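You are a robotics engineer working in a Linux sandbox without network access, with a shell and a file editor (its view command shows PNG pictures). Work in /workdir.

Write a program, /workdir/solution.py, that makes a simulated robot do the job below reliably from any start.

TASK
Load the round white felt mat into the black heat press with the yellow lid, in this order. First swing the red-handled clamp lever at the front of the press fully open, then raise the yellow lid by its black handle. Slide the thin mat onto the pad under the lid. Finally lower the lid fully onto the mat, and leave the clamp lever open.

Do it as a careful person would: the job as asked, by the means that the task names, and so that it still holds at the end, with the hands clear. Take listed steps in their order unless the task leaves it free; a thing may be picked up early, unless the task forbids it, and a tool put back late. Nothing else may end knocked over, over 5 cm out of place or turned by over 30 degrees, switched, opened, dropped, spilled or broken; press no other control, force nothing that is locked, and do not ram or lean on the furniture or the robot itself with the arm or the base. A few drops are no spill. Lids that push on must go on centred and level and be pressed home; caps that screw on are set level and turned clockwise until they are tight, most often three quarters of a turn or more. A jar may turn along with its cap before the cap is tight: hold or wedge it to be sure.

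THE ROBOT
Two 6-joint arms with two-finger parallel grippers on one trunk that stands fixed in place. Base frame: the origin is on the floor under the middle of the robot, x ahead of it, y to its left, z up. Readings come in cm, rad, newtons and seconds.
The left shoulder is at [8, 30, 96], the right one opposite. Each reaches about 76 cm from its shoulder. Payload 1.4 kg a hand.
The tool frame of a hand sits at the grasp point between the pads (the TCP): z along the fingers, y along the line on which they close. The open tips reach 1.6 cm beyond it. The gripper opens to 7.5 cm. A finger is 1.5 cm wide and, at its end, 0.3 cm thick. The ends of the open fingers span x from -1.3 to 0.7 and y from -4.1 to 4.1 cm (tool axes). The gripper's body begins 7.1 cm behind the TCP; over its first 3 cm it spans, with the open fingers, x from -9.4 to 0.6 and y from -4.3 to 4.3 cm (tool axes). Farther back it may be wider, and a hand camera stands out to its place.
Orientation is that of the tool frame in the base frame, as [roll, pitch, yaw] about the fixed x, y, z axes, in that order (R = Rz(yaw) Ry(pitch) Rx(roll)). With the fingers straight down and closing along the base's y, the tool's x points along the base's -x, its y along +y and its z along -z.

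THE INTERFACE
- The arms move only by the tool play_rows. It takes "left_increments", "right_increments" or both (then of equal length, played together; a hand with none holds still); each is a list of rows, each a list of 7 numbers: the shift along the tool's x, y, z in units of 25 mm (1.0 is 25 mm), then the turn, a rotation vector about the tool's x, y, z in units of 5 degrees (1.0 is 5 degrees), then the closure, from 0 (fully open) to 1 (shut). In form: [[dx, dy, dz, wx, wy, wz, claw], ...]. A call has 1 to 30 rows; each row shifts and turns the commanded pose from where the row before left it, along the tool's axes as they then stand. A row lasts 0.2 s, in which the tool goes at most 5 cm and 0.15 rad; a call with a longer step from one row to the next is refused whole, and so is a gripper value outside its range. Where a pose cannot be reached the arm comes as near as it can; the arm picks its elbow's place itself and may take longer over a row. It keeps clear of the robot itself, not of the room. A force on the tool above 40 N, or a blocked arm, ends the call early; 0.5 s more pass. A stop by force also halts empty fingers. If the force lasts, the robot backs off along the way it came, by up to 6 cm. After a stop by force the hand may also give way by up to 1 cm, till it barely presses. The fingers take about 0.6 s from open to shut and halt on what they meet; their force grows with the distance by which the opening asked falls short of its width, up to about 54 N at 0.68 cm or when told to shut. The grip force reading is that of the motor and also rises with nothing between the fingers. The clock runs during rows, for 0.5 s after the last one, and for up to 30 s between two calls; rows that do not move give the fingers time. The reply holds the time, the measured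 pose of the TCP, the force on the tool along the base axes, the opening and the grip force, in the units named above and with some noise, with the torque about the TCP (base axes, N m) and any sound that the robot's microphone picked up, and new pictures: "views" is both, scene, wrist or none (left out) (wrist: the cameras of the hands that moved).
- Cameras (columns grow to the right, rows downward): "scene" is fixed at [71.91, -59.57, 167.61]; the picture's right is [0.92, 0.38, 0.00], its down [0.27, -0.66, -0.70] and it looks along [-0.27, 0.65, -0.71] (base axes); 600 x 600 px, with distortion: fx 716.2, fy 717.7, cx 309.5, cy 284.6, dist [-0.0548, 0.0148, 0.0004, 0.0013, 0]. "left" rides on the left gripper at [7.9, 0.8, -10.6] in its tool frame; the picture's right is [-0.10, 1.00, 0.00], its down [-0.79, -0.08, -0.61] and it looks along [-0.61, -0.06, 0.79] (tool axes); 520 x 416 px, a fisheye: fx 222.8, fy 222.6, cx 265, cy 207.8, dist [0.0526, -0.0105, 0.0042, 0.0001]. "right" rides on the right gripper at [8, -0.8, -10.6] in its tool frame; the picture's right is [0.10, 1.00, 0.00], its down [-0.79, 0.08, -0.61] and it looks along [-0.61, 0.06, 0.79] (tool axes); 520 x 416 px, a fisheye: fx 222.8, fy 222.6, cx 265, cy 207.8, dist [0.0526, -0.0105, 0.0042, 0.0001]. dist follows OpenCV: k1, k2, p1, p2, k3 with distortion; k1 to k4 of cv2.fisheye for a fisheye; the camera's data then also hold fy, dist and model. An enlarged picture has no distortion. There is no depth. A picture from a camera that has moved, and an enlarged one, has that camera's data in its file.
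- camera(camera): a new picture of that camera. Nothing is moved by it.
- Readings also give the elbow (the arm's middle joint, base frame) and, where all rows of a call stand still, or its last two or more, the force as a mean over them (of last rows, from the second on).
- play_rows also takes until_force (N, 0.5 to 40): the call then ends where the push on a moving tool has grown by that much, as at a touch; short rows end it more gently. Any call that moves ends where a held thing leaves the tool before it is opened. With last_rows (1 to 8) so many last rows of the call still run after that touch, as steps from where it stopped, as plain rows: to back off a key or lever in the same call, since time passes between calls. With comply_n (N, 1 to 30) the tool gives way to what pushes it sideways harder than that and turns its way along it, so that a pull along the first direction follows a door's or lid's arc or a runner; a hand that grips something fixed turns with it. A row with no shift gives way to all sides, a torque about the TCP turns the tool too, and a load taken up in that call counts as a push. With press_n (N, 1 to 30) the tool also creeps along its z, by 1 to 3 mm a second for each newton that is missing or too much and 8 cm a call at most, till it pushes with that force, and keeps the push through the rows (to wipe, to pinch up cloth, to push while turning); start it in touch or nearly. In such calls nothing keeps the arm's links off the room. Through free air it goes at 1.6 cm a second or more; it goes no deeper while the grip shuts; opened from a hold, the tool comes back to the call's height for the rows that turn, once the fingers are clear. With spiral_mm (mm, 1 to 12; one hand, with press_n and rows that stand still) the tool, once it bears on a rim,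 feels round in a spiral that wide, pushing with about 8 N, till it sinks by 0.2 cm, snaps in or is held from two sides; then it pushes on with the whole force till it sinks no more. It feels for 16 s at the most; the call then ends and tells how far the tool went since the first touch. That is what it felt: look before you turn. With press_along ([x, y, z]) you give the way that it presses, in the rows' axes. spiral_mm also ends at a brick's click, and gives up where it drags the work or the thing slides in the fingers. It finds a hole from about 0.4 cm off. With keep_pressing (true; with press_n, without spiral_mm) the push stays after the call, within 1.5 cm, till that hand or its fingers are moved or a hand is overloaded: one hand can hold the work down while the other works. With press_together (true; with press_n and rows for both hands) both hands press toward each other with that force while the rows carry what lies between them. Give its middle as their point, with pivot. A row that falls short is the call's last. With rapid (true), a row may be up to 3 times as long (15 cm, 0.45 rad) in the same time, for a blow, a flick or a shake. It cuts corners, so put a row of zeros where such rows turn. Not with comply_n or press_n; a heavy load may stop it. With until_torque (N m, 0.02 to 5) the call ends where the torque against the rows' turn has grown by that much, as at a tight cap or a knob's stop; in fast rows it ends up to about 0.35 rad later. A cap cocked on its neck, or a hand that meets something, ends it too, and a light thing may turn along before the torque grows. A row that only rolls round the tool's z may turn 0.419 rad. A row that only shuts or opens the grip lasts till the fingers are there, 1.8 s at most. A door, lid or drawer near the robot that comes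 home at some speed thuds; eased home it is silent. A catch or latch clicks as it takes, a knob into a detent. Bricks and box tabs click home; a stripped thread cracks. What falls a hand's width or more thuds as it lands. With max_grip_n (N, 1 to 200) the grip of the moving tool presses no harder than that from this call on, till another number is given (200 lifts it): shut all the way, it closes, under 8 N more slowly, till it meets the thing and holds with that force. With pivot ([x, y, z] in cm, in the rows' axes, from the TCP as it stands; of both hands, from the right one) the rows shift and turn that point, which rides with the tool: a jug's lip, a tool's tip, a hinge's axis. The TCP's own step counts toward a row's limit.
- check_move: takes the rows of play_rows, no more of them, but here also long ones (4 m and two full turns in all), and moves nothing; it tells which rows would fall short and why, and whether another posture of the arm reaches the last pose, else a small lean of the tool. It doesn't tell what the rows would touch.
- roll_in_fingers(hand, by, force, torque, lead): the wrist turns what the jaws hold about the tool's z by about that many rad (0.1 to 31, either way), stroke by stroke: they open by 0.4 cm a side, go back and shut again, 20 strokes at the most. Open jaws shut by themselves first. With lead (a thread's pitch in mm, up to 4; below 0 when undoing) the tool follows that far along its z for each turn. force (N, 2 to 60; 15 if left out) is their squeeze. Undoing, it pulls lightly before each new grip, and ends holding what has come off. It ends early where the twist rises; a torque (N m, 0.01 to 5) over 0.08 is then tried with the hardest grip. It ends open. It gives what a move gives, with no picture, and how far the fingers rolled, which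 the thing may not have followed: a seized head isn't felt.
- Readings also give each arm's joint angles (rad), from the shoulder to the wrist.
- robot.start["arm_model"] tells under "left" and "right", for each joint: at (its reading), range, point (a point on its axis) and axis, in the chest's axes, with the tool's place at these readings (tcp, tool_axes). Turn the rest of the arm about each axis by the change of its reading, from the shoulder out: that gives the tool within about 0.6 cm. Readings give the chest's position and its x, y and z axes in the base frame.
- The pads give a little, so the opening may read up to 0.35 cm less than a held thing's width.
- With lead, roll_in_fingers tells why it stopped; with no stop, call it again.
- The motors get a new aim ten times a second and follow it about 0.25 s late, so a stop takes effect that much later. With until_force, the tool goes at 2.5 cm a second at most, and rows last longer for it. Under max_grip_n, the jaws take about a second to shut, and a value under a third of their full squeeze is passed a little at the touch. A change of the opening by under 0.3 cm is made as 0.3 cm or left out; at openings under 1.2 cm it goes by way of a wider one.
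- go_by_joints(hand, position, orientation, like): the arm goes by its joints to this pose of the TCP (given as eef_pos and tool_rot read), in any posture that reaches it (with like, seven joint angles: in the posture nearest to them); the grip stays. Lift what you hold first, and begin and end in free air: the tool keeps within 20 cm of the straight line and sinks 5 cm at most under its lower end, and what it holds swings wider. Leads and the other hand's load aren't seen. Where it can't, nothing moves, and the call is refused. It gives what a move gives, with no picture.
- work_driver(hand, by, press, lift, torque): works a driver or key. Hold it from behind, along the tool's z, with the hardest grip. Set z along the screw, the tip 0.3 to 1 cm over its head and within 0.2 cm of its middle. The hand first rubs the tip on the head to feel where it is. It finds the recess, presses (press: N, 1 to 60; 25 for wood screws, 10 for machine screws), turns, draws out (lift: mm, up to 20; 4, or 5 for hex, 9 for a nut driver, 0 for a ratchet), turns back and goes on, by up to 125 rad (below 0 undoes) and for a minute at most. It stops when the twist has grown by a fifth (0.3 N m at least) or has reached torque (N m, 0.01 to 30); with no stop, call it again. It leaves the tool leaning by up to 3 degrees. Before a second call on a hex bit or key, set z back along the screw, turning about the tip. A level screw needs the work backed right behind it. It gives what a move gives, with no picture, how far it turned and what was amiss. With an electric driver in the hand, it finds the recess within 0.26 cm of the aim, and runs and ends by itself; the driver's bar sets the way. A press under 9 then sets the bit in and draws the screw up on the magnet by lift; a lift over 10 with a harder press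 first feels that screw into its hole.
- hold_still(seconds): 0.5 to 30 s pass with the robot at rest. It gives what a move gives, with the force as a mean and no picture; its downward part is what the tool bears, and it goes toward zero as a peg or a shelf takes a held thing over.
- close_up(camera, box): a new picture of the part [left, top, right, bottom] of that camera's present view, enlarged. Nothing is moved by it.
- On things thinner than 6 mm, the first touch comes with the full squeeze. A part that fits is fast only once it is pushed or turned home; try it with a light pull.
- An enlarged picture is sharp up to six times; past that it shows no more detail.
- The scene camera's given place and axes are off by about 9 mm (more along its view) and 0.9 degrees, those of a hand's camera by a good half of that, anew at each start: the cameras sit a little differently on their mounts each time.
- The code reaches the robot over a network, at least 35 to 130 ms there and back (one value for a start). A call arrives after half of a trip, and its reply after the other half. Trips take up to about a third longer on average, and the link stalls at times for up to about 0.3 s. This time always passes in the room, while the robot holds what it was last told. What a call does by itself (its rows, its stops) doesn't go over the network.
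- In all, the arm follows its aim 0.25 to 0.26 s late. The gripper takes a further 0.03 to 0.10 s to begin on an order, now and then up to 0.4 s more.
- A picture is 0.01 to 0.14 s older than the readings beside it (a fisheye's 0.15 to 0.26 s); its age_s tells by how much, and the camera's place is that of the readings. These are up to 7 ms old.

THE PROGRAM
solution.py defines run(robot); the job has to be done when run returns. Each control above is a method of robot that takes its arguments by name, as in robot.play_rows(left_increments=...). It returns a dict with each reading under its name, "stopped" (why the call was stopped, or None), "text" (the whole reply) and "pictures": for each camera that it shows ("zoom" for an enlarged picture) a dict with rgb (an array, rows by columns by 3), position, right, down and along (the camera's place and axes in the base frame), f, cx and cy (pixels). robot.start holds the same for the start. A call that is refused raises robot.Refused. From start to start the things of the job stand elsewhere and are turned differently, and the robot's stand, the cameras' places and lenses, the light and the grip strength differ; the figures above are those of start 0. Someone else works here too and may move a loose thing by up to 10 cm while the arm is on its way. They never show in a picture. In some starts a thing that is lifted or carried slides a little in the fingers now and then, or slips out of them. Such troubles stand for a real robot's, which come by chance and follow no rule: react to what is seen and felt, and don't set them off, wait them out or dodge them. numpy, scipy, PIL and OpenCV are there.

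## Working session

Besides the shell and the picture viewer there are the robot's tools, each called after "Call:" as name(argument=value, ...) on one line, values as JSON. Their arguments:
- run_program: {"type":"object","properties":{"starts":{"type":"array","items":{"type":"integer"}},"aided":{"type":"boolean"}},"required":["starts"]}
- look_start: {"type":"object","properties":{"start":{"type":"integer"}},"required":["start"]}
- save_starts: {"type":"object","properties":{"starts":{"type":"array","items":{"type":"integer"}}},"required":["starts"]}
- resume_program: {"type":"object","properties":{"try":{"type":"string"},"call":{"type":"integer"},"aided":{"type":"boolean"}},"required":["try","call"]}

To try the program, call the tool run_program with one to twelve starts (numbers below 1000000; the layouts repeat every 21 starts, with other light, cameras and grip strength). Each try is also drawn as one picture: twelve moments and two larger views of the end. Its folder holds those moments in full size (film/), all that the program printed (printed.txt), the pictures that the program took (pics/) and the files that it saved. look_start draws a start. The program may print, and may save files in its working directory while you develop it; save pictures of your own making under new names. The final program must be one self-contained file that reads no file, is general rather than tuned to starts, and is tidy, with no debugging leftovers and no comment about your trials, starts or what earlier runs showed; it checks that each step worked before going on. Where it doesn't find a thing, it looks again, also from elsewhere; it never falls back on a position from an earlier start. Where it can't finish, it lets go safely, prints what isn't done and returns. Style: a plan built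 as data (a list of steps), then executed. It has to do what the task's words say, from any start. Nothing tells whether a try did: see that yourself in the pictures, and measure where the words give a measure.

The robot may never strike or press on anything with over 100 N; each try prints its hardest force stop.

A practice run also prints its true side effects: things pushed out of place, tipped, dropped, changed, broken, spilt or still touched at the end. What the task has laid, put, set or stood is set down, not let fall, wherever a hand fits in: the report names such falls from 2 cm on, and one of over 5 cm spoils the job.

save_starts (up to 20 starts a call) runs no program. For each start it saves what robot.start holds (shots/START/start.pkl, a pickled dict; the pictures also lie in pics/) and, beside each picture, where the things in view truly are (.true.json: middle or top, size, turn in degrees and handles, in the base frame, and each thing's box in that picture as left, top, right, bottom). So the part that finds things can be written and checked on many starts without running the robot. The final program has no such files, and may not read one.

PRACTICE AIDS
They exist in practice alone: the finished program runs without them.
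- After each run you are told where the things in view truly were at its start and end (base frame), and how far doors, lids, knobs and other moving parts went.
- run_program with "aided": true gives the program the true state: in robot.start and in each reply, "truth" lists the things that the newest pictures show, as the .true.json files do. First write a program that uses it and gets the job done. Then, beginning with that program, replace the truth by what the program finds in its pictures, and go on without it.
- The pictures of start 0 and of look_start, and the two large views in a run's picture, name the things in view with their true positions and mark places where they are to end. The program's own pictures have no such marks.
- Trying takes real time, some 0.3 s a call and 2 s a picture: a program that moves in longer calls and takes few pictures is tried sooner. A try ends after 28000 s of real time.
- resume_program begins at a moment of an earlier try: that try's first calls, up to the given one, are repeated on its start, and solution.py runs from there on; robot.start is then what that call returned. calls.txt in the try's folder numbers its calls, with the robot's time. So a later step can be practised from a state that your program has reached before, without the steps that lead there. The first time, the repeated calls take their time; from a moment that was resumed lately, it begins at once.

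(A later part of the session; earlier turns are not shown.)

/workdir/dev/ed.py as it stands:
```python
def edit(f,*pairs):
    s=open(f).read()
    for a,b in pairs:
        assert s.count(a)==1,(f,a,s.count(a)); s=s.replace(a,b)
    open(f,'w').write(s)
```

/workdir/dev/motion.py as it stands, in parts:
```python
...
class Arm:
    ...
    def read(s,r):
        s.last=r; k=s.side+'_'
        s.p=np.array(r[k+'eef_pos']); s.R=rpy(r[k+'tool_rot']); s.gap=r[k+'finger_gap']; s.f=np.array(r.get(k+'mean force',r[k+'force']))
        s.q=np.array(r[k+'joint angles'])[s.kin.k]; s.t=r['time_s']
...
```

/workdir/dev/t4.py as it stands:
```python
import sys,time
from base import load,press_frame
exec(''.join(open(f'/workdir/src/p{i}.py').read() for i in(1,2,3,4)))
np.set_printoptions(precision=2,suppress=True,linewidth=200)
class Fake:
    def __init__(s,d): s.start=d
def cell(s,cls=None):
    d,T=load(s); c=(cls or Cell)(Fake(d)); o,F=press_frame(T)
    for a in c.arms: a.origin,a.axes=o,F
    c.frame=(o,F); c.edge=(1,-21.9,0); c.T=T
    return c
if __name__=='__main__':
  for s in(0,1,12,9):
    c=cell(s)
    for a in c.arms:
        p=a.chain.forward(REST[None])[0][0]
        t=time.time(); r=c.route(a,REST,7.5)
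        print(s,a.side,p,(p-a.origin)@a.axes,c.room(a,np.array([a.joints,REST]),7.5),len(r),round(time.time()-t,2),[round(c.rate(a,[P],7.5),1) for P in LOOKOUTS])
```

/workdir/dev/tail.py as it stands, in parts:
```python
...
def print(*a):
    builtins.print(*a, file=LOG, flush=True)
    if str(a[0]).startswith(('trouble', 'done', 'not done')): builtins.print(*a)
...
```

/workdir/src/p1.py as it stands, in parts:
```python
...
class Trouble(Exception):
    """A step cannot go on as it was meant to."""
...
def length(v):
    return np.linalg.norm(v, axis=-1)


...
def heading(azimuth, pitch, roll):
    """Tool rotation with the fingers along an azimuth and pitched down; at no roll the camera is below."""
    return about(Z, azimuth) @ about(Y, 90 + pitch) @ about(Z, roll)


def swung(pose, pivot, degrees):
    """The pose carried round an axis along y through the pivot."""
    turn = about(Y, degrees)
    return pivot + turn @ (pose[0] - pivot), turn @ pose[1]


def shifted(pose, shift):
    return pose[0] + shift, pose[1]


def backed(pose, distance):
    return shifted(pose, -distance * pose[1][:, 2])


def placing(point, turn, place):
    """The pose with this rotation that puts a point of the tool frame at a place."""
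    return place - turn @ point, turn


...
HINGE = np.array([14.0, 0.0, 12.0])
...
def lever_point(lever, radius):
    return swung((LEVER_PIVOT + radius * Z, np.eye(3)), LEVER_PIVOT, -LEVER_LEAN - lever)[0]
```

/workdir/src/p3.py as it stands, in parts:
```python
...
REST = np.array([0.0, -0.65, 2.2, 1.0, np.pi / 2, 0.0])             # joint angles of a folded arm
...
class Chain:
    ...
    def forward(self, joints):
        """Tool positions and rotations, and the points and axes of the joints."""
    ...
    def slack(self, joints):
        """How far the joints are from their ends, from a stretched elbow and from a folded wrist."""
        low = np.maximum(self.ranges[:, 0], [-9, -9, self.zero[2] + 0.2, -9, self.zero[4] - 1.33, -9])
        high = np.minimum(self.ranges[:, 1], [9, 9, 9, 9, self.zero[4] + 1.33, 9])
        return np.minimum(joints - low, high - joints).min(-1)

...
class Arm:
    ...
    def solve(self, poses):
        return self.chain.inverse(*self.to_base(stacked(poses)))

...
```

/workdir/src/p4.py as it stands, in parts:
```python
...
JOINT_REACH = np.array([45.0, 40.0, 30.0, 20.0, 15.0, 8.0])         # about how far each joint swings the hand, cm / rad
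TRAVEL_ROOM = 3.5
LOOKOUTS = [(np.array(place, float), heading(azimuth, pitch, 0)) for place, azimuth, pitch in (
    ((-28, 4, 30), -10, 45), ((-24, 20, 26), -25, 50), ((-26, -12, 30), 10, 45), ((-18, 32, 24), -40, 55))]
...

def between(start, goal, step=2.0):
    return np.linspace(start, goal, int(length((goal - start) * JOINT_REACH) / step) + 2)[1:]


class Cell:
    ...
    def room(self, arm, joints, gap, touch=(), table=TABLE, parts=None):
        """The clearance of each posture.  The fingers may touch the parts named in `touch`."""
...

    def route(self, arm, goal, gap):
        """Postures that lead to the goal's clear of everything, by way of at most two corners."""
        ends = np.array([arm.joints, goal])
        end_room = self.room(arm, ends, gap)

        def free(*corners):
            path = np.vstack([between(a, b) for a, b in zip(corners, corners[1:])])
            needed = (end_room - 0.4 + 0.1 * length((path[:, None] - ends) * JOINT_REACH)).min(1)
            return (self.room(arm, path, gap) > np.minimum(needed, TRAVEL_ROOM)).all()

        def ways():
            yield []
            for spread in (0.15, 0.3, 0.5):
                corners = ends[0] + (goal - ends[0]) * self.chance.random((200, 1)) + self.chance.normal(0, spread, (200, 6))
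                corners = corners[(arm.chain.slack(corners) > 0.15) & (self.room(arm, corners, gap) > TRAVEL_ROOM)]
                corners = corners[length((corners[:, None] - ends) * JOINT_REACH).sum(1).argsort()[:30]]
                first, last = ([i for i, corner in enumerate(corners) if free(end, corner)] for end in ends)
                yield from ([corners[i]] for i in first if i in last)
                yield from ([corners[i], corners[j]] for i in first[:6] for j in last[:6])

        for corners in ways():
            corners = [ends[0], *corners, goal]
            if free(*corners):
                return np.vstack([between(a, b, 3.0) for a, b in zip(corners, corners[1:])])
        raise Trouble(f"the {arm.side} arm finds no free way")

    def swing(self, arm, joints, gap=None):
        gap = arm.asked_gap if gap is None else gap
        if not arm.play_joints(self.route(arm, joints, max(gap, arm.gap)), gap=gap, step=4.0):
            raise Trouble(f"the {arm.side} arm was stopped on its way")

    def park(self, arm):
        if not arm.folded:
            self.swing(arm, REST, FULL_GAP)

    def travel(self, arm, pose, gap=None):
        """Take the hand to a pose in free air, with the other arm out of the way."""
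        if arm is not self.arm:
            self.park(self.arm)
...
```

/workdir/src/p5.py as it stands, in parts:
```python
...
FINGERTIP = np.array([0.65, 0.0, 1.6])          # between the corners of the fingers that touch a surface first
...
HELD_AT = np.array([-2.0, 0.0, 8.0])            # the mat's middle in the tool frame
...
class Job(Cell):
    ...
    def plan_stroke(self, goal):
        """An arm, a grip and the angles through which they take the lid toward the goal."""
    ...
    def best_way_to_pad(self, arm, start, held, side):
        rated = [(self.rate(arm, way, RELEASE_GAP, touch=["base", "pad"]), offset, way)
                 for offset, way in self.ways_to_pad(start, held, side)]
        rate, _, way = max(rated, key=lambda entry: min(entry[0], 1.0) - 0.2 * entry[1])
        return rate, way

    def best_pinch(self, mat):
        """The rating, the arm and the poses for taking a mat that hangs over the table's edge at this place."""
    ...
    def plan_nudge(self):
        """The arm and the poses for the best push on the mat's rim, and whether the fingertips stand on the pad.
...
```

```bash
cd /workdir; python3 - <<'E'
exec(open('dev/ed.py').read())
s=open('src/p4.py').read()
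old=s[s.index('    def route(self'):s.index('    def swing(self')]
new='''    def route(self, arm, goal, gap):
        """Postures that lead to the goal clear of everything, found by growing a tree from either end.

        Near the ends the clearance and the distance from the joints' limits may be as small as they are there.
        """
        ends = np.array([arm.joints, goal])
        end_room, end_slack = self.room(arm, ends, gap), arm.chain.slack(ends)

        def free_part(start, aim):
            path = between(start, aim)
            away = apart(path[:, None], ends)
            free = self.room(arm, path, gap) > np.minimum((end_room - 0.4 + 0.1 * away).min(1), TRAVEL_ROOM)
            free &= arm.chain.slack(path) > np.minimum((end_slack - 0.03 + 0.003 * away).min(1), TRAVEL_SLACK)
            return path[:np.append(free, False).argmin()], free.all()

        def grow(tree, aim, steps=None):
            branch = min(tree, key=lambda branch: apart(branch[-1], aim))
            part, arrived = free_part(branch[-1], aim)
            tree.append(branch + list(part[:steps]))
            return arrived

        def shortened(path):
            corners, done = [path[0]], 0
            while done < len(path) - 1:
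                done = next((i for i in range(len(path) - 1, done + 1, -3) if free_part(path[done], path[i])[1]), done + 1)
                corners.append(path[done])
            return [corners[0], *np.vstack([between(a, b) for a, b in zip(corners, corners[1:])])]

        trees = [[[end]] for end in ends]
        for ours, theirs in [trees, trees[::-1]] * 300:
            if grow(theirs, ours[-1][-1]):
                path = trees[0][-1] + trees[1][-1][-2::-1]
                return np.array(shortened(shortened(path[::-1])[::-1])[1:])
            aim = ends[0] + (goal - ends[0]) * self.chance.random() + self.chance.normal(0, 0.4, 6)
            grow(theirs, np.clip(aim, *(arm.chain.ranges + [TRAVEL_SLACK, -TRAVEL_SLACK]).T), 6)
        raise Trouble(f"the {arm.side} arm finds no free way")

'''
s=s.replace(old,new)
s=s.replace('''def between(start, goal, step=2.0):
    return np.linspace(start, goal, int(length((goal - start) * JOINT_REACH) / step) + 2)[1:]
''','''def apart(posture, other):
    return length((posture - other) * JOINT_REACH)


def between(start, goal):
    return np.linspace(start, goal, int(apart(start, goal) / 2.5) + 2)[1:]
''')
s=s.replace("TRAVEL_ROOM = 3.5\n","TRAVEL_ROOM, TRAVEL_SLACK = 3.5, 0.25                               # cm from things and rad from the joints' limits\n")
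open('src/p4.py','w').write(s)
E
cd dev; cat > e9.py <<'E'
exec(open('t4.py').read().split("if __name__")[0]); exec(open('/workdir/src/p5.py').read())
def test(c,name,arm,a,b,gap):
    J=[x if isinstance(x,np.ndarray) else arm.solve([x])[0][0] for x in (a,b)]; out=[]
    for k in range(6):
        arm.joints=J[0]+np.random.normal(0,.01,6); t=time.time()
        try:
            r=c.route(arm,J[1],gap); P=(arm.chain.forward(r)[0]-arm.origin)@arm.axes
            out.append('%d/%.1fs'%(len(r),time.time()-t)); lo=P.min(0); hi=P.max(0)
        except Trouble: out.append('FAIL')
    print('  %-14s'%name,arm.side[0],'straight %d'%len(between(*J)),' '.join(out),lo.round(0),hi.round(0))
for s in (0,1,12,2):
    print(s); c=cell(s,Job); R,L=c.arms
    test(c,'park',R,R.joints,REST,7.5); test(c,'park',L,L.joints,REST,7.5)
    test(c,'lever',R,REST,(lever_point(0,12.5)+[-4,0,5],heading(0,40 if s!=2 else 50,0)),7.5)
    c.lever=65; st=(lever_point(65,12.5)+[-4,0,6],heading(0,26 if s!=2 else 36,0))
    arm,grip,ang=c.plan_stroke(58); test(c,'handle',arm,st,backed(grip,5),5.2)
    c.lid=40; arm,grip,ang=c.plan_stroke(58); test(c,'handle40',arm,REST,backed(swung(grip,HINGE,40),5),5.2)
    c.lid=55; h=backed(swung(grip,HINGE,55),5); c.arm=arm
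    over=backed(placing(FINGERTIP,heading(0,68,0),np.array([-7,25,.3])),7); test(c,'draw',arm,h,over,5.2)
    r,pa,poses=c.best_pinch(np.array([-18,24,.3])); test(c,'pinch',pa,REST if pa is not arm else shifted(over,[-11,0,0]),poses[0],5.2)
    _,way=c.best_way_to_pad(pa,poses[-1],HELD_AT,1); c.arm=pa
    prev=shifted(way[-1],6*Z)
    for m in((-2,7.2),(-2,2.3),(-.6,-1.2)):
        c.mat=np.array([*m,7.5]); n=c.plan_nudge()
        if n is None: print('  no nudge',m); continue
        test(c,'nudge',n[0],prev if n[0] is pa else REST,n[1][0],2.2); prev=n[1][-1]; pa=n[0]
    arm,grip,ang=c.plan_stroke(0); test(c,'close',arm,prev if arm is pa else REST,backed(swung(grip,HINGE,55),5),5.2)
    c.lid=0; test(c,'park',arm,backed(grip,5),REST,7.5)
E
python3 e9.py
```

```text
0
  park           r straight 20 20/0.0s 20/0.0s 20/0.0s 20/0.0s 20/0.0s 19/0.0s [-45.   5.  10.] [-36.  13.  21.]
  park           l straight 13 13/0.0s 13/0.0s 13/0.0s 13/0.0s 13/0.0s 13/0.0s [-2. 53. 10.] [ 0. 56. 21.]
  lever          r straight 20 19/0.0s 19/0.0s 19/0.0s 20/0.0s 20/0.0s 20/0.0s [-44.   0.  22.] [-19.  13.  26.]
  handle         r straight 25 28/0.2s 30/0.5s 27/0.5s 29/0.4s 30/0.3s 31/0.3s [-28.   0.  13.] [-6. 19. 29.]
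  handle40       l straight 25 26/0.1s 26/0.1s 25/0.1s 25/0.2s 25/0.1s 26/0.1s [-4. 11. 22.] [ 1. 54. 32.]
  draw           l straight 10 14/0.1s 18/0.0s 16/0.0s 13/0.1s 15/0.1s 17/0.1s [-10.  11.   9.] [ 1. 25. 41.]
  pinch          r straight 27 28/0.0s 27/0.0s 27/0.0s 27/0.0s 27/0.0s 27/0.0s [-44.  13.  11.] [-26.  29.  21.]
  nudge          r straight 12 12/0.0s 12/0.0s 12/0.0s 12/0.0s 12/0.0s 12/0.0s [-8. 17. 13.] [-4. 22. 15.]
  nudge          r straight 4 4/0.0s 4/0.0s 4/0.0s 4/0.0s 4/0.0s 4/0.0s [-10.  14.  15.] [-6. 17. 15.]
  nudge          r straight 17 19/0.4s 20/0.1s 27/0.4s 22/0.4s 20/0.2s 20/0.3s [-14. -10.  14.] [-9. 12. 15.]
  close          l straight 25 26/0.1s 26/0.1s 26/0.1s 27/0.1s 27/0.1s 26/0.1s [-2. 11. 23.] [ 2. 54. 41.]
  park           l straight 31 35/0.3s 32/0.1s 33/0.1s 32/0.2s 33/0.1s 33/0.2s [-8. 11. 13.] [-0. 56. 21.]
1
  park           r straight 20 20/0.0s 20/0.0s 20/0.0s 20/0.0s 20/0.0s 20/0.0s [-50.   4.  10.] [-41.  13.  21.]
  park           l straight 13 13/0.0s 13/0.0s 13/0.0s 13/0.0s 13/0.0s 13/0.0s [-7. 52. 10.] [-4. 56. 21.]
  lever          r straight 23 23/0.0s 23/0.0s 23/0.0s 23/0.0s 23/0.0s 23/0.0s [-49.  -0.  22.] [-19.  12.  26.]
  handle         r straight 23 25/0.2s 27/0.4s 25/0.5s 26/0.3s 28/0.3s 25/0.1s [-27.  -4.  13.] [-8. 10. 34.]
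  handle40       l straight 25 24/0.0s 25/0.0s 25/0.0s 24/0.0s 25/0.0s 25/0.0s [-6. 11. 22.] [ 1. 54. 29.]
  draw           l straight 10 15/0.1s 18/0.1s 15/0.2s 15/0.2s 14/0.1s 15/0.1s [-10.  10.   9.] [ 0. 25. 45.]
  pinch          r straight 29 29/0.0s 29/0.0s 29/0.0s 29/0.0s 29/0.0s 29/0.0s [-49.  12.  10.] [-26.  29.  22.]
  nudge          r straight 10 10/0.0s 10/0.0s 10/0.0s 10/0.0s 10/0.0s 10/0.0s [-9. 17. 13.] [-5. 22. 14.]
  nudge          r straight 4 4/0.0s 3/0.0s 4/0.0s 4/0.0s 4/0.0s 4/0.0s [-10.  14.  14.] [-6. 16. 15.]
  nudge          r straight 14 17/0.4s 17/0.2s 18/0.1s 17/0.2s 17/0.2s 18/0.1s [-14.  -8.  14.] [-9. 10. 22.]
  close          l straight 25 25/0.1s 25/0.1s 25/0.1s 25/0.0s 26/0.1s 25/0.1s [-6. 11. 22.] [ 1. 54. 33.]
  park           l straight 33 34/0.1s 34/0.2s 34/0.1s 33/0.1s 34/0.1s 34/0.1s [-9. 11. 14.] [ 0. 56. 21.]
12
  park           r straight 20 20/0.0s 20/0.0s 20/0.0s 19/0.0s 19/0.0s 20/0.0s [-50.  -1.  10.] [-39.   8.  21.]
  park           l straight 13 13/0.0s 13/0.0s 13/0.0s 13/0.0s 13/0.0s 13/0.0s [-7. 47. 10.] [-4. 51. 21.]
  lever          r straight 20 20/0.0s 20/0.0s 20/0.0s 20/0.0s 20/0.0s 20/0.0s [-48.   0.  22.] [-19.   8.  26.]
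  handle         r straight 24 26/0.2s 27/0.1s 27/0.2s 28/0.2s 26/0.2s 29/0.4s [-27.   0.  13.] [-5. 23. 28.]
  handle40       l straight 21 21/0.0s 21/0.0s 21/0.0s 22/0.0s 21/0.0s 21/0.0s [-6. 10. 22.] [-1. 49. 29.]
  draw           l straight 9 14/0.1s 15/0.1s 15/0.2s 15/0.0s 15/0.1s 16/0.1s [-10.  11.   9.] [-0. 25. 50.]
  pinch          r straight 31 30/0.0s 31/0.0s 31/0.0s 31/0.0s 31/0.0s 31/0.0s [-49.   8.  11.] [-26.  29.  21.]
  nudge          r straight 8 8/0.0s 8/0.0s 7/0.0s 8/0.0s 7/0.0s 8/0.0s [-9. 17. 13.] [-5. 22. 15.]
  nudge          r straight 4 4/0.0s 4/0.0s 4/0.0s 4/0.0s 4/0.0s 4/0.0s [-10.  14.  14.] [-6. 15. 15.]
  nudge          r straight 16 18/0.1s 17/0.2s 18/0.2s 19/0.2s 20/0.5s 18/0.2s [-14.  -9.  13.] [-9. 10. 15.]
  close          l straight 24 24/0.1s 24/0.0s 24/0.1s 24/0.0s 25/0.1s 24/0.1s [-6. 10. 23.] [ 1. 49. 34.]
  park           l straight 30 31/0.1s 30/0.2s 30/0.1s 30/0.1s 30/0.1s 32/0.1s [-10.  10.  16.] [ 0. 51. 25.]
2
  park           r straight 27 28/0.1s 28/0.1s 27/0.1s 28/0.2s 27/0.1s 29/0.1s [-32.  -9.  10.] [-23.  23.  21.]
  park           l straight 20 20/0.0s 20/0.0s 20/0.0s 20/0.0s 20/0.0s 19/0.0s [-26.  83.  10.] [-14.  83.  21.]
  lever          r straight 21 21/0.0s 22/0.0s 21/0.0s 21/0.0s 21/0.0s 21/0.1s [-25.   0.  21.] [-19.  22.  25.]
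  handle         r straight 35 41/1.2s 42/0.4s 44/0.4s 45/1.1s 43/0.7s 43/1.3s [-34. -13.  13.] [-4. 15. 36.]
  handle40       r straight 17 18/0.1s 17/0.0s 17/0.1s 17/0.0s 17/0.0s 17/0.0s [-24.  11.  22.] [-4. 22. 30.]
  draw           r straight 12 13/0.1s 15/0.1s 15/0.0s 15/0.0s 13/0.0s 14/0.1s [-10.  12.   9.] [ 2. 25. 34.]
  pinch          r straight 17 17/0.0s 17/0.0s 17/0.0s 17/0.0s 17/0.0s 18/0.0s [-26.  25.   7.] [-21.  29.  10.]
  nudge          r straight 11 11/0.0s 11/0.0s 11/0.0s 11/0.0s 11/0.0s 11/0.0s [-9. 17. 13.] [-3. 23. 15.]
  nudge          r straight 7 7/0.0s 7/0.0s 7/0.0s 7/0.0s 7/0.0s 7/0.0s [-10.  14.  14.] [-4. 16. 15.]
  nudge          r straight 25 29/0.4s 34/0.7s 30/0.1s 31/0.4s 37/1.2s 35/0.1s [-13. -12.  15.] [-9. 11. 28.]
  close          r straight 22 29/0.4s 29/0.4s 30/0.4s 28/0.3s 29/0.5s 29/0.4s [-12. -12.  18.] [ 2. 10. 45.]
  park           r straight 34 34/0.1s 34/0.2s 35/0.1s 34/0.1s 34/0.2s 35/0.2s [-26.  11.  13.] [-4. 23. 21.]
```

```bash
cd /workdir; grep -n -A22 "held thing left" runs/031_start5/log.txt | cut -c1-170; ls runs/031_start5/pics | grep png | tr '\n' ' '
```

```text
70:   !! STOP call 120 stopped in row 6 (right hand): the held thing left the tool; the commanded pose is now the measured one
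71-trouble: the right arm met something
72-  check take_mat False lid=56.1 lever=65.0 TRUE lever=65.0 lid=55.6 mat=[-15.   22.6   2.3] tilt=14
73-  look c122 r [-21.8  25.7   4.3](-51,36) fit 0.90 0.85 0.00 lid 56.2 lever 65.0 org [68.1 -7.9 80.2] tw [ 0.2 -1.4  1.3]
74-  mat [ 2.99 -7.69  0.3 ] TRUE lever=65.0 lid=55.6 mat=[-15.   22.6   2.3] tilt=14
75-draw the mat to the table's edge
76-trouble: no hand can get there
77-  fingers c124 (5.2,) gap 5.17 at [-21.66  25.71   4.49]
78-  check draw_mat_to_edge False lid=56.1 lever=65.0 TRUE lever=65.0 lid=55.6 mat=[-15.2  22.8   0.1] tilt=0
79-  look c126 r [-23.8  28.1   6. ](-51,36) fit 0.90 0.93 0.00 lid 56.2 lever 65.0 org [68.1 -7.8 80.4] tw [-0.1 -1.2  1.2]
80-  mat [-15.46  22.98   0.3 ] TRUE lever=65.0 lid=55.6 mat=[-15.2  22.8   0.1] tilt=0
81-draw the mat to the table's edge
82-  look c128 r [-17.6  22.7   9.2](2,67) fit 0.83 0.33 0.00 lid 55.9 lever 65.0 org [67.5 -8.  79.8] tw [-1.1 -2.  -0.3]
83-  near [-15.29  22.85   0.3 ] TRUE lever=65.0 lid=55.6 mat=[-15.2  22.8   0.1] tilt=0
84-trouble: the mat is no longer where it was
85-  check draw_mat_to_edge False lid=56.1 lever=65.0 TRUE lever=65.0 lid=55.6 mat=[-15.2  22.8   0.1] tilt=0
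86-  look c138 r [-16.6  23.2   6.2](-2,68) fit 0.84 0.38 0.00 lid 56.2 lever 65.0 org [67.8 -8.1 79.9] tw [-0.5 -1.9 -0.1]
87-  mat [-15.37  22.98   0.3 ] TRUE lever=65.0 lid=55.6 mat=[-15.2  22.8   0.1] tilt=0
88-draw the mat to the table's edge
89-  look c140 r [-17.7  22.9   8.3](1,68) fit 0.90 0.40 0.00 lid 55.9 lever 65.0 org [67.6 -8.1 79.9] tw [-0.9 -1.9 -0.1]
90-  near [-15.3   22.97   0.3 ] TRUE lever=65.0 lid=55.6 mat=[-15.2  22.8   0.1] tilt=0
91-  near [-15.24  23.18   0.3 ] TRUE lever=65.0 lid=55.6 mat=[-15.2  22.8   0.1] tilt=0
92-  wiped to [-17.6  24.    1.1] for [-17.4  24.    0.3]
000_left.png 000_right.png 000_scene.png 004_scene.png 005_right.png 006_left.png 007_right.png 009_scene.png 011_right.png 030_scene.png 031_scene.png 034_right.png 046_scene.png 048_right.png 064_scene.png 069_left.png 083_scene.png 085_left.png 103_scene.png 104_left.png 105_scene.png 107_left.png 118_left.png 128_left.png 132_right.png 140_right.png 145_right.png 150_right.png 152_right.png 160_right.png 163_right.png 165_right.png 171_right.png 179_right.png 181_right.png 186_right.png 198_right.png 199_scene.png 202_right.png 211_right.png 213_right.png 228_right.png 230_right.png 247_right.png 248_scene.png 251_left.png 256_left.png 272_scene.png 
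```

```bash
cd /workdir && cat build.sh && wc -l src/*.py && cat src/p1.py src/p2.py
```

```text
#!/bin/bash
# build.sh [extra dev files...]: no arguments builds the final program
cd /workdir; cat src/p[1-6].py "$@" > solution.py; python3 -m py_compile solution.py && wc -l solution.py
  172 src/p1.py
  260 src/p2.py
  223 src/p3.py
  161 src/p4.py
  421 src/p5.py
   60 src/p6.py
 1297 total
"""Load the round felt mat into the heat press.

The job is the list PLAN at the end of this file; every step acts and is then checked.

Lengths are in cm, angles in degrees unless said otherwise.  All planning is done in the press
frame: its origin lies on the table under the middle of the pad, x points to the back of the
press, y to the left of someone who faces it, z up.  A pose is a pair (position, rotation matrix).
"""
import contextlib
import copy
import itertools
from collections import Counter, namedtuple

import cv2
import numpy as np
from scipy.ndimage import gaussian_filter1d, map_coordinates
from scipy.spatial.transform import Rotation

X, Y, Z = np.eye(3)


class Trouble(Exception):
    """A step cannot go on as it was meant to."""


# ---------------------------------------------------------------- geometry

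def length(v):
    return np.linalg.norm(v, axis=-1)


def unit(v):
    return np.asarray(v, float) / (length(v)[..., None] + 1e-12)


def rotation(vector):
    return Rotation.from_rotvec(vector).as_matrix()


def rotation_vector(matrix):
    return Rotation.from_matrix(matrix).as_rotvec()


def about(axis, degrees):
    return rotation(np.multiply.outer(np.radians(degrees), axis))


def orthonormal(matrix):
    u, _, v = np.linalg.svd(matrix)
    return u @ v


def heading(azimuth, pitch, roll):
    """Tool rotation with the fingers along an azimuth and pitched down; at no roll the camera is below."""
    return about(Z, azimuth) @ about(Y, 90 + pitch) @ about(Z, roll)


def swung(pose, pivot, degrees):
    """The pose carried round an axis along y through the pivot."""
    turn = about(Y, degrees)
    return pivot + turn @ (pose[0] - pivot), turn @ pose[1]


def shifted(pose, shift):
    return pose[0] + shift, pose[1]


def backed(pose, distance):
    return shifted(pose, -distance * pose[1][:, 2])


def placing(point, turn, place):
    """The pose with this rotation that puts a point of the tool frame at a place."""
    return place - turn @ point, turn


def glide(start, goal, count, point=np.zeros(3)):
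    """Poses from one to the other, with a point of the tool frame going straight."""
    first, last = (pose[0] + pose[1] @ point for pose in (start, goal))
    spin = rotation_vector(goal[1] @ start[1].T)
    return [placing(point, rotation(spin * part) @ start[1], first + (last - first) * part)
            for part in np.linspace(0, 1, count + 1)[1:]]


def grid(*axes):
    return np.array(list(itertools.product(*axes)), float)


def circle(radius, count):
    angles = np.linspace(0, 2 * np.pi, count, endpoint=False)
    return radius * np.column_stack([np.cos(angles), np.sin(angles), np.zeros(count)])


class Box:
    """A box with rounded edges, turned about an axis along y."""

    def __init__(self, name, low, high, radius=0.0, colour=None, group=None, pivot=(0, 0, 0), turn=0.0):
        low, high = np.array(low, float), np.array(high, float)
        self.name, self.radius, self.colour, self.group = name, radius, colour, group
        self.centre, self.axes = swung(((low + high) / 2, np.eye(3)), np.array(pivot, float), turn)
        self.half = np.maximum((high - low) / 2 - radius, 0)

    def distance(self, points):
        over = np.abs((points - self.centre) @ self.axes) - self.half
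        return length(np.maximum(over, 0)) + np.minimum(over.max(-1), 0) - self.radius

    def depth(self, eye, rays):
        """How far each ray goes till it meets the box."""
        start, way = (eye - self.centre) @ self.axes, rays @ self.axes + 1e-9
        walls = np.sign(way) * (self.half + self.radius)
        near, far = ((-walls - start) / way).max(1), ((walls - start) / way).min(1)
        depth = np.where((near < far) & (near > 0), near, np.inf)
        hit = np.flatnonzero(np.isfinite(depth))
        if self.radius > 0.2:
            along = near[hit, None] + (far - near)[hit, None] * np.linspace(0, 1, 24) ** 2
            inside = self.distance(eye + along[..., None] * rays[hit, None]) < 0.01
            depth[hit] = np.where(inside, along, np.inf).min(1)
        return depth

    def rims(self, eye):
        """Points that may lie on the outline as seen from the eye, with tangents and outward normals."""
        points, tangents = [], []
        for axis in np.flatnonzero(self.half > 0.1):
            half = np.roll(self.half, -axis)
            count = max(1, int(2 * half[0]))
            along = ((2 * np.arange(count) + 1) / count - 1) * half[0]
            points.append(np.roll(grid(along, {-half[1], half[1]}, {-half[2], half[2]}), axis, axis=1))
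            tangents.append(np.tile(self.axes[:, axis], (len(points[-1]), 1)))
        points, tangents = np.vstack(points * 2) @ self.axes.T + self.centre, np.vstack(tangents * 2)
        normals = unit(np.cross(points - eye, tangents)) * np.repeat([1, -1], len(points) // 2)[:, None]
        return points + self.radius * normals, tangents, normals


# ---------------------------------------------------------------- the press and the mat

HINGE = np.array([14.0, 0.0, 12.0])
LEVER_PIVOT = np.array([-12.8, 0.0, 7.0])
LEVER_LEAN = 11.6                               # of the shut lever, from upright
LEVER_TRAVEL = 65.0
LID_TRAVEL = 65.0
PAD_TOP, PAD_HALF = 7.2, 10.5
BASE_TOP, BASE_HALF = 6.0, 12.5
HANDLE_X, HANDLE_HALF = -8.0, 7.0               # the two uprights of the lid's handle
MAT_RADIUS, MAT_THICKNESS = 8.7, 0.3
TABLE_THICKNESS = 3.0


def press_parts(lid, lever):
    on_lid = dict(group="lid", pivot=HINGE, turn=lid)
    on_lever = dict(group="lever", pivot=LEVER_PIVOT, turn=-LEVER_LEAN - lever)
    return [
        Box("base", [-14, -BASE_HALF, 0.2], [20, BASE_HALF, BASE_TOP], 0.5, "dark"),
        Box("controls", [-16.3, -10.5, 2], [-13, -3, 5]),
        Box("hinge", [14.5, -5.95, 5], [19.5, 5.95, 15.8], 0.3, "dark"),
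        Box("pad", [-PAD_HALF, -PAD_HALF, BASE_TOP], [PAD_HALF, PAD_HALF, PAD_TOP], 0.1, "red"),
        Box("plate", [-10.5, -10.5, 7.5], [10.5, 10.5, 8.3], 0.1, "dark", **on_lid),
        Box("lid", [-10.93, -10.93, 8.22], [10.93, 10.93, 11.2], 0.95, "yellow", **on_lid),
        Box("label", [-4.25, -4, 11.2], [-0.75, 4, 11.25], 0.0, "pale", **on_lid),
        Box("beam", [1.6, -2.4, 10.5], [14.7, 2.4, 12.65], 0.15, "dark", **on_lid),
        Box("tongue", [-14.7, -1.3, 8.6], [-10, 1.3, 10.8], 0.1, **on_lid),
        Box("handle", [-8.98, -7.98, 16.22], [-7.02, 7.98, 18.18], 0.98, "dark", **on_lid),
        Box("handle", [-8.95, 6.05, 10], [-7.05, 7.95, 18.15], 0.95, "dark", **on_lid),
        Box("handle", [-8.95, -7.95, 10], [-7.05, -6.05, 18.15], 0.95, "dark", **on_lid),
        Box("bail", LEVER_PIVOT + [-0.5, -2.2, 0], LEVER_PIVOT + [0.5, 2.2, 5], 0.3, **on_lever),
        Box("lever", LEVER_PIVOT + [-0.5, -0.5, 0], LEVER_PIVOT + [0.5, 0.5, 9], 0.5, **on_lever),
        Box("lever", LEVER_PIVOT + [-0.95, -0.95, 8.2], LEVER_PIVOT + [0.95, 0.95, 14.15], 0.75, "red", **on_lever),
    ]


def lever_point(lever, radius):
    return swung((LEVER_PIVOT + radius * Z, np.eye(3)), LEVER_PIVOT, -LEVER_LEAN - lever)[0]


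# ---------------------------------------------------------------- seeing

FIELDS = ("yellow", "red", "dark", "pale")

# Outline points with their tangents, the normals along which a colour field falls, and that field.
Edges = namedtuple("Edges", "points tangents normals field")


class View:
    """A picture with its camera; `fields` tells how yellow, red, dark and pale each pixel is."""

    def __init__(self, picture):
        self.eye = np.array(picture["position"], float)
        self.axes = orthonormal(np.column_stack([picture[key] for key in ("right", "down", "along")]))
        self.focal = np.array([picture["f"], picture.get("fy", picture["f"])])
        self.middle = np.array([picture["cx"], picture["cy"]])
        self.fisheye = picture.get("model") == "fisheye"
        self.lens = np.append(picture.get("dist", []), np.zeros(5))[:5]
        red, green, blue = cv2.GaussianBlur(picture["rgb"].astype(np.float32), (0, 0), 0.7).transpose(2, 0, 1)
        level = np.maximum(np.maximum(red, green), blue) + 40
        self.fields = np.array([(np.minimum(red, 1.2 * green) - blue) / level, (red - 1.25 * green) / level,
                                np.log(300 / level) / 2, 2 * blue / (level - 10)])
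        self.clear = np.zeros(level.shape, np.uint8)
        self.clear[4:-4, 4:-4] = 1
        if self.fisheye:
            rows, columns = np.indices(level.shape)
            self.clear[np.hypot(rows - rows.mean(), columns - columns.mean()) > 0.47 * level.shape[1]] = 0

    def hide(self, points):
        """Leave out the part of the picture that a body with these corners covers."""
        outline = cv2.convexHull(self.project(points).round().astype(np.int32))
        cv2.fillConvexPoly(self.clear, outline, 0)
        cv2.polylines(self.clear, [outline], True, 0, 5)

    def placed(self, eye, axes):
        view = copy.copy(self)
        view.eye, view.axes = eye, axes
        return view

    def within(self, origin, axes):
        """The same view, told in the frame that has this origin and these axes."""
        return self.placed((self.eye - origin) @ axes, axes.T @ self.axes)

    def distort(self, xy):
        square = (xy ** 2).sum(-1, keepdims=True)
        if self.fisheye:
            return xy * np.polyval(np.append(self.lens[3::-1], 1), square)
        k1, k2, p1, p2, k3 = self.lens
        return xy * (np.polyval([k3, k2, k1, 1], square) + 2 * (xy @ [p2, p1])[..., None]) + square * [p2, p1]

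    def project(self, points):
        local = (points - self.eye) @ self.axes
        if self.fisheye:
            xy = unit(local[..., :2]) * np.arctan2(length(local[..., :2]), local[..., 2])[..., None]
        else:
            xy = np.clip(local[..., :2] / np.maximum(local[..., 2:], 1e-3), -1.5, 1.5)
        return self.distort(xy) * self.focal + self.middle

    def ray(self, pixel):
        xy = goal = (pixel - self.middle) / self.focal
        for _ in range(6):
            xy = xy + goal - self.distort(xy)
        return self.axes @ np.append(xy, length(xy) / np.tan(length(xy) + 1e-9) if self.fisheye else 1)

    def shows(self, pixels):
        return map_coordinates(self.clear, [pixels[..., 1], pixels[..., 0]], order=0) > 0

    def sample(self, field, pixels):
        where = np.broadcast_arrays(field, pixels[..., 1], pixels[..., 0])
        return map_coordinates(self.fields, where, order=1, mode="nearest")

    def contrast(self, edges, points, spread):
        """How well the edges show when put at these points; several sets of points may be given at once."""
        step = edges.normals * spread / self.focal[0] * length(points - self.eye)[..., None]
        inner, outer = self.project(points - step), self.project(points + step)
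        fall = self.sample(edges.field, inner) - self.sample(edges.field, outer)
        return (np.clip(fall, -0.1, 0.2) * (self.shows(inner) & self.shows(outer))).mean(-1) / 0.2

    def search(self, field, pixels, across, reach):
        """Where along each normal the field falls, in pixels, and how much that is to be trusted."""
        steps = np.arange(-reach - 3, reach + 3.1, 0.5)
        line = pixels[:, None] + steps[:, None] * across[:, None]
        beside = across[:, None, ::-1] * [1.2, -1.2]
        profile = sum(self.sample(field[:, None], line + side * beside) for side in (-1, 0, 1)) / 3
        fall, steps = -8 * gaussian_filter1d(profile, 2, axis=1, order=1)[:, 5:-5], steps[6:-6]
        before, here, after = fall[:, :-2], fall[:, 1:-1], fall[:, 2:]
        score = (np.minimum(here, 0.3) + 0.1 * here) * (1 - 0.4 * (steps / reach) ** 2)
        score[(here < before) | (here < after)] = 0
        best = np.arange(len(pixels)), score.argmax(1)
        fine = (before[best] - after[best]) / (2 * (before[best] - 2 * here[best] + after[best]) - 1e-9)
        return steps[best[1]] + 0.5 * np.clip(fine, -0.5, 0.5), np.clip((score[best] - 0.04) / 0.1, 0, 1)

    def align(self, edges, move, spread, reaches, values=None):
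        """Fit the values for which move(values, points) lays the edges on the picture.

        `spread` tells how far from zero each value is likely to be.  Returns the values, a mask of
        the points that were matched and one of those that lie in the picture.
        """
        spread = np.array(spread, float)
        values = np.zeros(len(spread)) if values is None else values
        for reach in reaches:
            pixels = self.project(move(values, edges.points))
            along, out = (self.project(move(values, edges.points + 0.05 * way)) - pixels
                          for way in (edges.tangents, edges.normals))
            across = unit(along[:, ::-1] * [-1, 1])
            across *= np.sign((across * out).sum(1))[:, None]
            offset, trust = self.search(edges.field, pixels, across, reach)
            shown = self.shows(pixels)
            slopes = np.column_stack([((self.project(move(values + step, edges.points)) - pixels) * across).sum(1)
                                      for step in 1e-3 * np.diag(spread)]) / (1e-3 * spread)
            change = np.zeros(len(spread))
            for scale in np.maximum(reach / np.array([1, 2, 4, 6, 6]), 0.6):
                weight = shown * trust / (1 + ((offset - slopes @ change) / scale) ** 2) ** 2 / 2
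                change = np.linalg.solve(slopes.T @ (slopes * weight[:, None]) + np.diag(spread ** -2),
                                         slopes.T @ (weight * offset) - values / spread ** 2)
            values = values + change
        return values, shown & (trust > 0.3) & (np.abs(offset - slopes @ change) < 1.3), shown


def press_edges(eye, lid, lever):
    """The outlines of the press that show from the eye, and the moving group that each belongs to."""
    parts = press_parts(lid, lever)
    rims = {index: part.rims(eye) for index, part in enumerate(parts) if part.colour}
    points, tangents, normals = (np.vstack(arrays) for arrays in zip(*rims.values()))
    owner = np.concatenate([np.full(len(rim[0]), index) for index, rim in rims.items()])
    step = 0.012 * length(points - eye)[:, None] ** 0.8 * normals
    inner, outer = (np.argmin([part.depth(eye, unit(side - eye)) for part in parts] + [np.full(len(side), 1e9)], 0)
                    for side in (points - step, points + step))
    colours = np.array([part.colour or "metal" for part in parts] + ["room"])
    field, sign = np.zeros(len(points), int), np.zeros(len(points))
    seen = (inner == owner) & (colours[inner] != colours[outer])
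    for colour in ("dark", "red", "yellow"):
        for side, way in ((inner, 1), (outer, -1)):
            chosen = seen & (colours[side] == colour) & ((colour != "dark") | (colours[outer] != "metal"))
            field[chosen], sign[chosen] = FIELDS.index(colour), way
    keep = sign != 0
    groups = np.array([part.group for part in parts])[owner[keep]]
    return Edges(points[keep], tangents[keep], (normals * sign[:, None])[keep], field[keep]), groups


# A view placed in the press frame, the angles that it shows and the share of each group's outline that fits.
Sighting = namedtuple("Sighting", "view lid lever fit lid_fit lever_fit")


def fit_press(view, lid, lever, swing=0.0, play=0.1, doubt=2.0):
    """Correct a view, given roughly in the press frame, and the angles of the lid and the lever.

    The camera may be turned by as much as `swing` and off its place by about `doubt`; the angles
    may be off by about `play`.
    """
    rough, values = view, np.zeros(8)

    def move(values, points):
        points = points.copy()
        for group, pivot, angle in (("lid", HINGE, values[6]), ("lever", LEVER_PIVOT, -values[7])):
            points[groups == group] = (points[groups == group] - pivot) @ about(Y, angle).T + pivot
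        return (points - rough.eye - values[:3]) @ rotation(values[3:6]) + rough.eye

    if swing:
        edges, _ = press_edges(view.eye, lid, lever)
        count = int(np.radians(swing) * view.focal[0] / 5.8)
        tilts = np.arange(-count, count + 1) * 5.8 / view.focal[0]
        turns = grid(tilts, tilts, [0]) @ view.axes.T
        values[3:6] = turns[view.contrast(edges, (edges.points - view.eye) @ rotation(turns) + view.eye, 5).argmax()]
    for reaches in ((12, 8), (5, 3, 2)):
        edges, groups = press_edges(view.eye, lid, lever)
        values, matched, shown = rough.align(edges, move, [doubt] * 3 + [doubt / 20] * 3 + [play] * 2, reaches, values)
        view = rough.placed(rough.eye + values[:3], rotation(values[3:6]) @ rough.axes)
        lid, lever, values[6:] = lid + values[6], lever + values[7], 0
    shares = [matched[chosen].sum() / max(shown[chosen].sum(), least) for chosen, least in
              ((shown, 120), (groups == "lid", 40), (groups == "lever", 10))]
    return Sighting(view, lid, lever, *shares)


def find_press(view):
    """The origin and axes of the shut press in the view's own frame, or None."""
    yellow, red, dark, pale = view.fields
    masks = {"yellow": np.clip((yellow - 0.22) / 0.12, 0, 1), "red": np.clip((red - 0.2) / 0.12, 0, 1),
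             "dark": np.clip((dark - 0.2) / 0.15, 0, 1) * (yellow < 0.15) * (red < 0.05),
             "pale": np.clip((pale - 1.2) / 0.15, 0, 1) * (dark < 0.3)}
    label, grip = np.array([-2.5, 0, 11.3]), lever_point(0, 11.2)
    patches = [("yellow", grid([-5.5, 0.5, 4, 8], [-8.5, -5.5, 5.5, 8.5], [11.3]), 2.0),
               ("pale", label + grid([-1, 1], [-3, 0, 3], [0]), 1.0),
               ("red", np.array([lever_point(0, radius) for radius in (9.5, 11.2, 13)]), 1.0),
               ("dark", grid([HANDLE_X], [-6, -3, 0, 3, 6], [17.2]), 0.7),
               ("dark", np.vstack([grid([4, 8, 12], [0], [12.7]), grid([17], [-4, 0, 4], [15.8])]), 1.0)]
    amid_yellow = cv2.morphologyEx(masks["yellow"], cv2.MORPH_CLOSE, np.ones((35, 35)))
    headings = about(Z, np.arange(0, 360, 5))
    guesses = []
    for mask, anchor in ((masks["red"], grip), (masks["pale"] * amid_yellow, label)):
        _, _, stats, centres = cv2.connectedComponentsWithStats((mask > 0.6).astype(np.uint8))
        for centre in centres[(stats[:, 4] > 40) & (stats[:, 4] < 4000)]:
            ray = view.ray(centre)
            for height in np.arange(55.0, 111.0, 2.5) if ray[2] < -0.1 else ():
                origins = view.eye + ray * (height + anchor[2] - view.eye[2]) / ray[2] - headings @ anchor
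                score = 0
                for colour, points, weight in patches:
                    pixels = view.project(origins[:, None] + points @ headings.transpose(0, 2, 1))
                    score = score + weight * map_coordinates(masks[colour], pixels.T[::-1], order=1).mean(0)
                guesses.append((score.max(), origins[score.argmax()], headings[score.argmax()]))
    best, found = 0.45, None
    for score, origin, axes in sorted(guesses, key=lambda guess: -guess[0])[:8]:
        seen = fit_press(view.within(origin, axes), 0, 0)
        axes = view.axes @ seen.view.axes.T
        if score > 3.3 and axes[2, 2] > 0.99 and seen.fit > best:
            upright = about(Z, np.degrees(np.arctan2(axes[1, 0] - axes[0, 1], axes[0, 0] + axes[1, 1])))
            best, found = seen.fit, (view.eye - axes @ seen.view.eye, upright)
    return found


def find_mat(view, height, xs, ys):
    """The middle of the mat, if it lies flat at this height near one of the given places; else None."""
    rim = circle(1, 72)
    edges = Edges(MAT_RADIUS * rim, np.cross(Z, rim), rim, np.full(len(rim), FIELDS.index("pale")))
    places = grid(xs, ys, [height + MAT_THICKNESS / 2])
    scores = view.contrast(edges, edges.points + places[:, None], 1.2 * view.focal[0] / length(view.eye - places.mean(0)))
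    place = places[scores.argmax()]
    shift, matched, _ = view.align(edges, lambda values, points: points + place + np.append(values, 0),
                                   [2, 2], (10, 6, 3))
    place = place + np.append(shift, 0)
    if matched.mean() > 0.35 and view.contrast(edges, edges.points + place, 3) > 0.2:
        return place + MAT_THICKNESS / 2 * Z
    return None


def find_table_edge(view):
    """The table's edge before the press: how clearly it shows, its x where y is 0 and its slope dx/dy."""
    ys = np.arange(-20.0, 42.0, 2.0)
    edges = Edges(None, None, np.tile(X, (len(ys), 1)), np.full(len(ys), FIELDS.index("dark")))
    lines = grid(np.arange(-40, -15.5, 0.1), np.arange(-0.2, 0.201, 0.005))
    upper = (lines[:, :1] + lines[:, 1:] * ys)[..., None] * X + ys[:, None] * Y
    lower = upper - TABLE_THICKNESS * Z * (upper[..., :1] > view.eye[0])        # it shows from the front only
    scores = sum(view.contrast(edges, points, spread) for points in (upper, lower) for spread in (0.5, 1.5)) / 2
    return (scores.max(), *lines[scores.argmax()])


# The outer and the inner outline of a finger as its camera sees them; y counts from the finger's inner face.
FINGER_OUTLINES = (([[0.65, 0.16, 1.68], [0.77, 0.63, -1.47], [1.0, 2.0, -5.44], [1.11, 1.92, -6.98]], 1),
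                   ([[0.2, 0.0, 1.53], [-0.84, 0.0, 1.23], [-4.74, 0.0, -4.64]], -1))
HAND_OUTLINE = np.vstack([grid([-0.3, -3], [-4.3, 4.3], [-7.1, -8.1]), grid([-1.5], [-2, 2], [-13, -18])])


def fit_mount(view, gap):
    """Correct a hand camera's view, given in its tool frame, by the open fingers; also the share that fits."""
    rows = []
    for side, (corners, outward) in itertools.product((-1, 1), FINGER_OUTLINES):
        corners = (np.array(corners) + gap / 2 * Y) * [1, side, 1]
        for a, b in zip(corners, corners[1:]):
            count = int(length(b - a) / 0.3) + 2
            rows += [(a + (b - a) * (i + 0.5) / count, unit(b - a), side * outward * Y) for i in range(count)]
    edges = Edges(*np.array(rows).transpose(1, 0, 2), np.full(len(rows), FIELDS.index("dark")))
    shifts = grid(*[np.arange(-1.5, 1.51, 0.15)] * 3)
    shift = shifts[view.contrast(edges, edges.points + shifts[:, None], 2.5).argmax()]
    values, matched, _ = view.align(
        edges, lambda values, points: (points - view.eye) @ rotation(values[3:]).T + view.eye + values[:3],
        [0.5] * 3 + [0.004] * 3, (5, 3, 2), np.append(shift, [0, 0, 0]))
    turn = rotation(values[3:])
    return view.within(view.eye - turn @ view.eye + values[:3], turn), matched.mean()
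```

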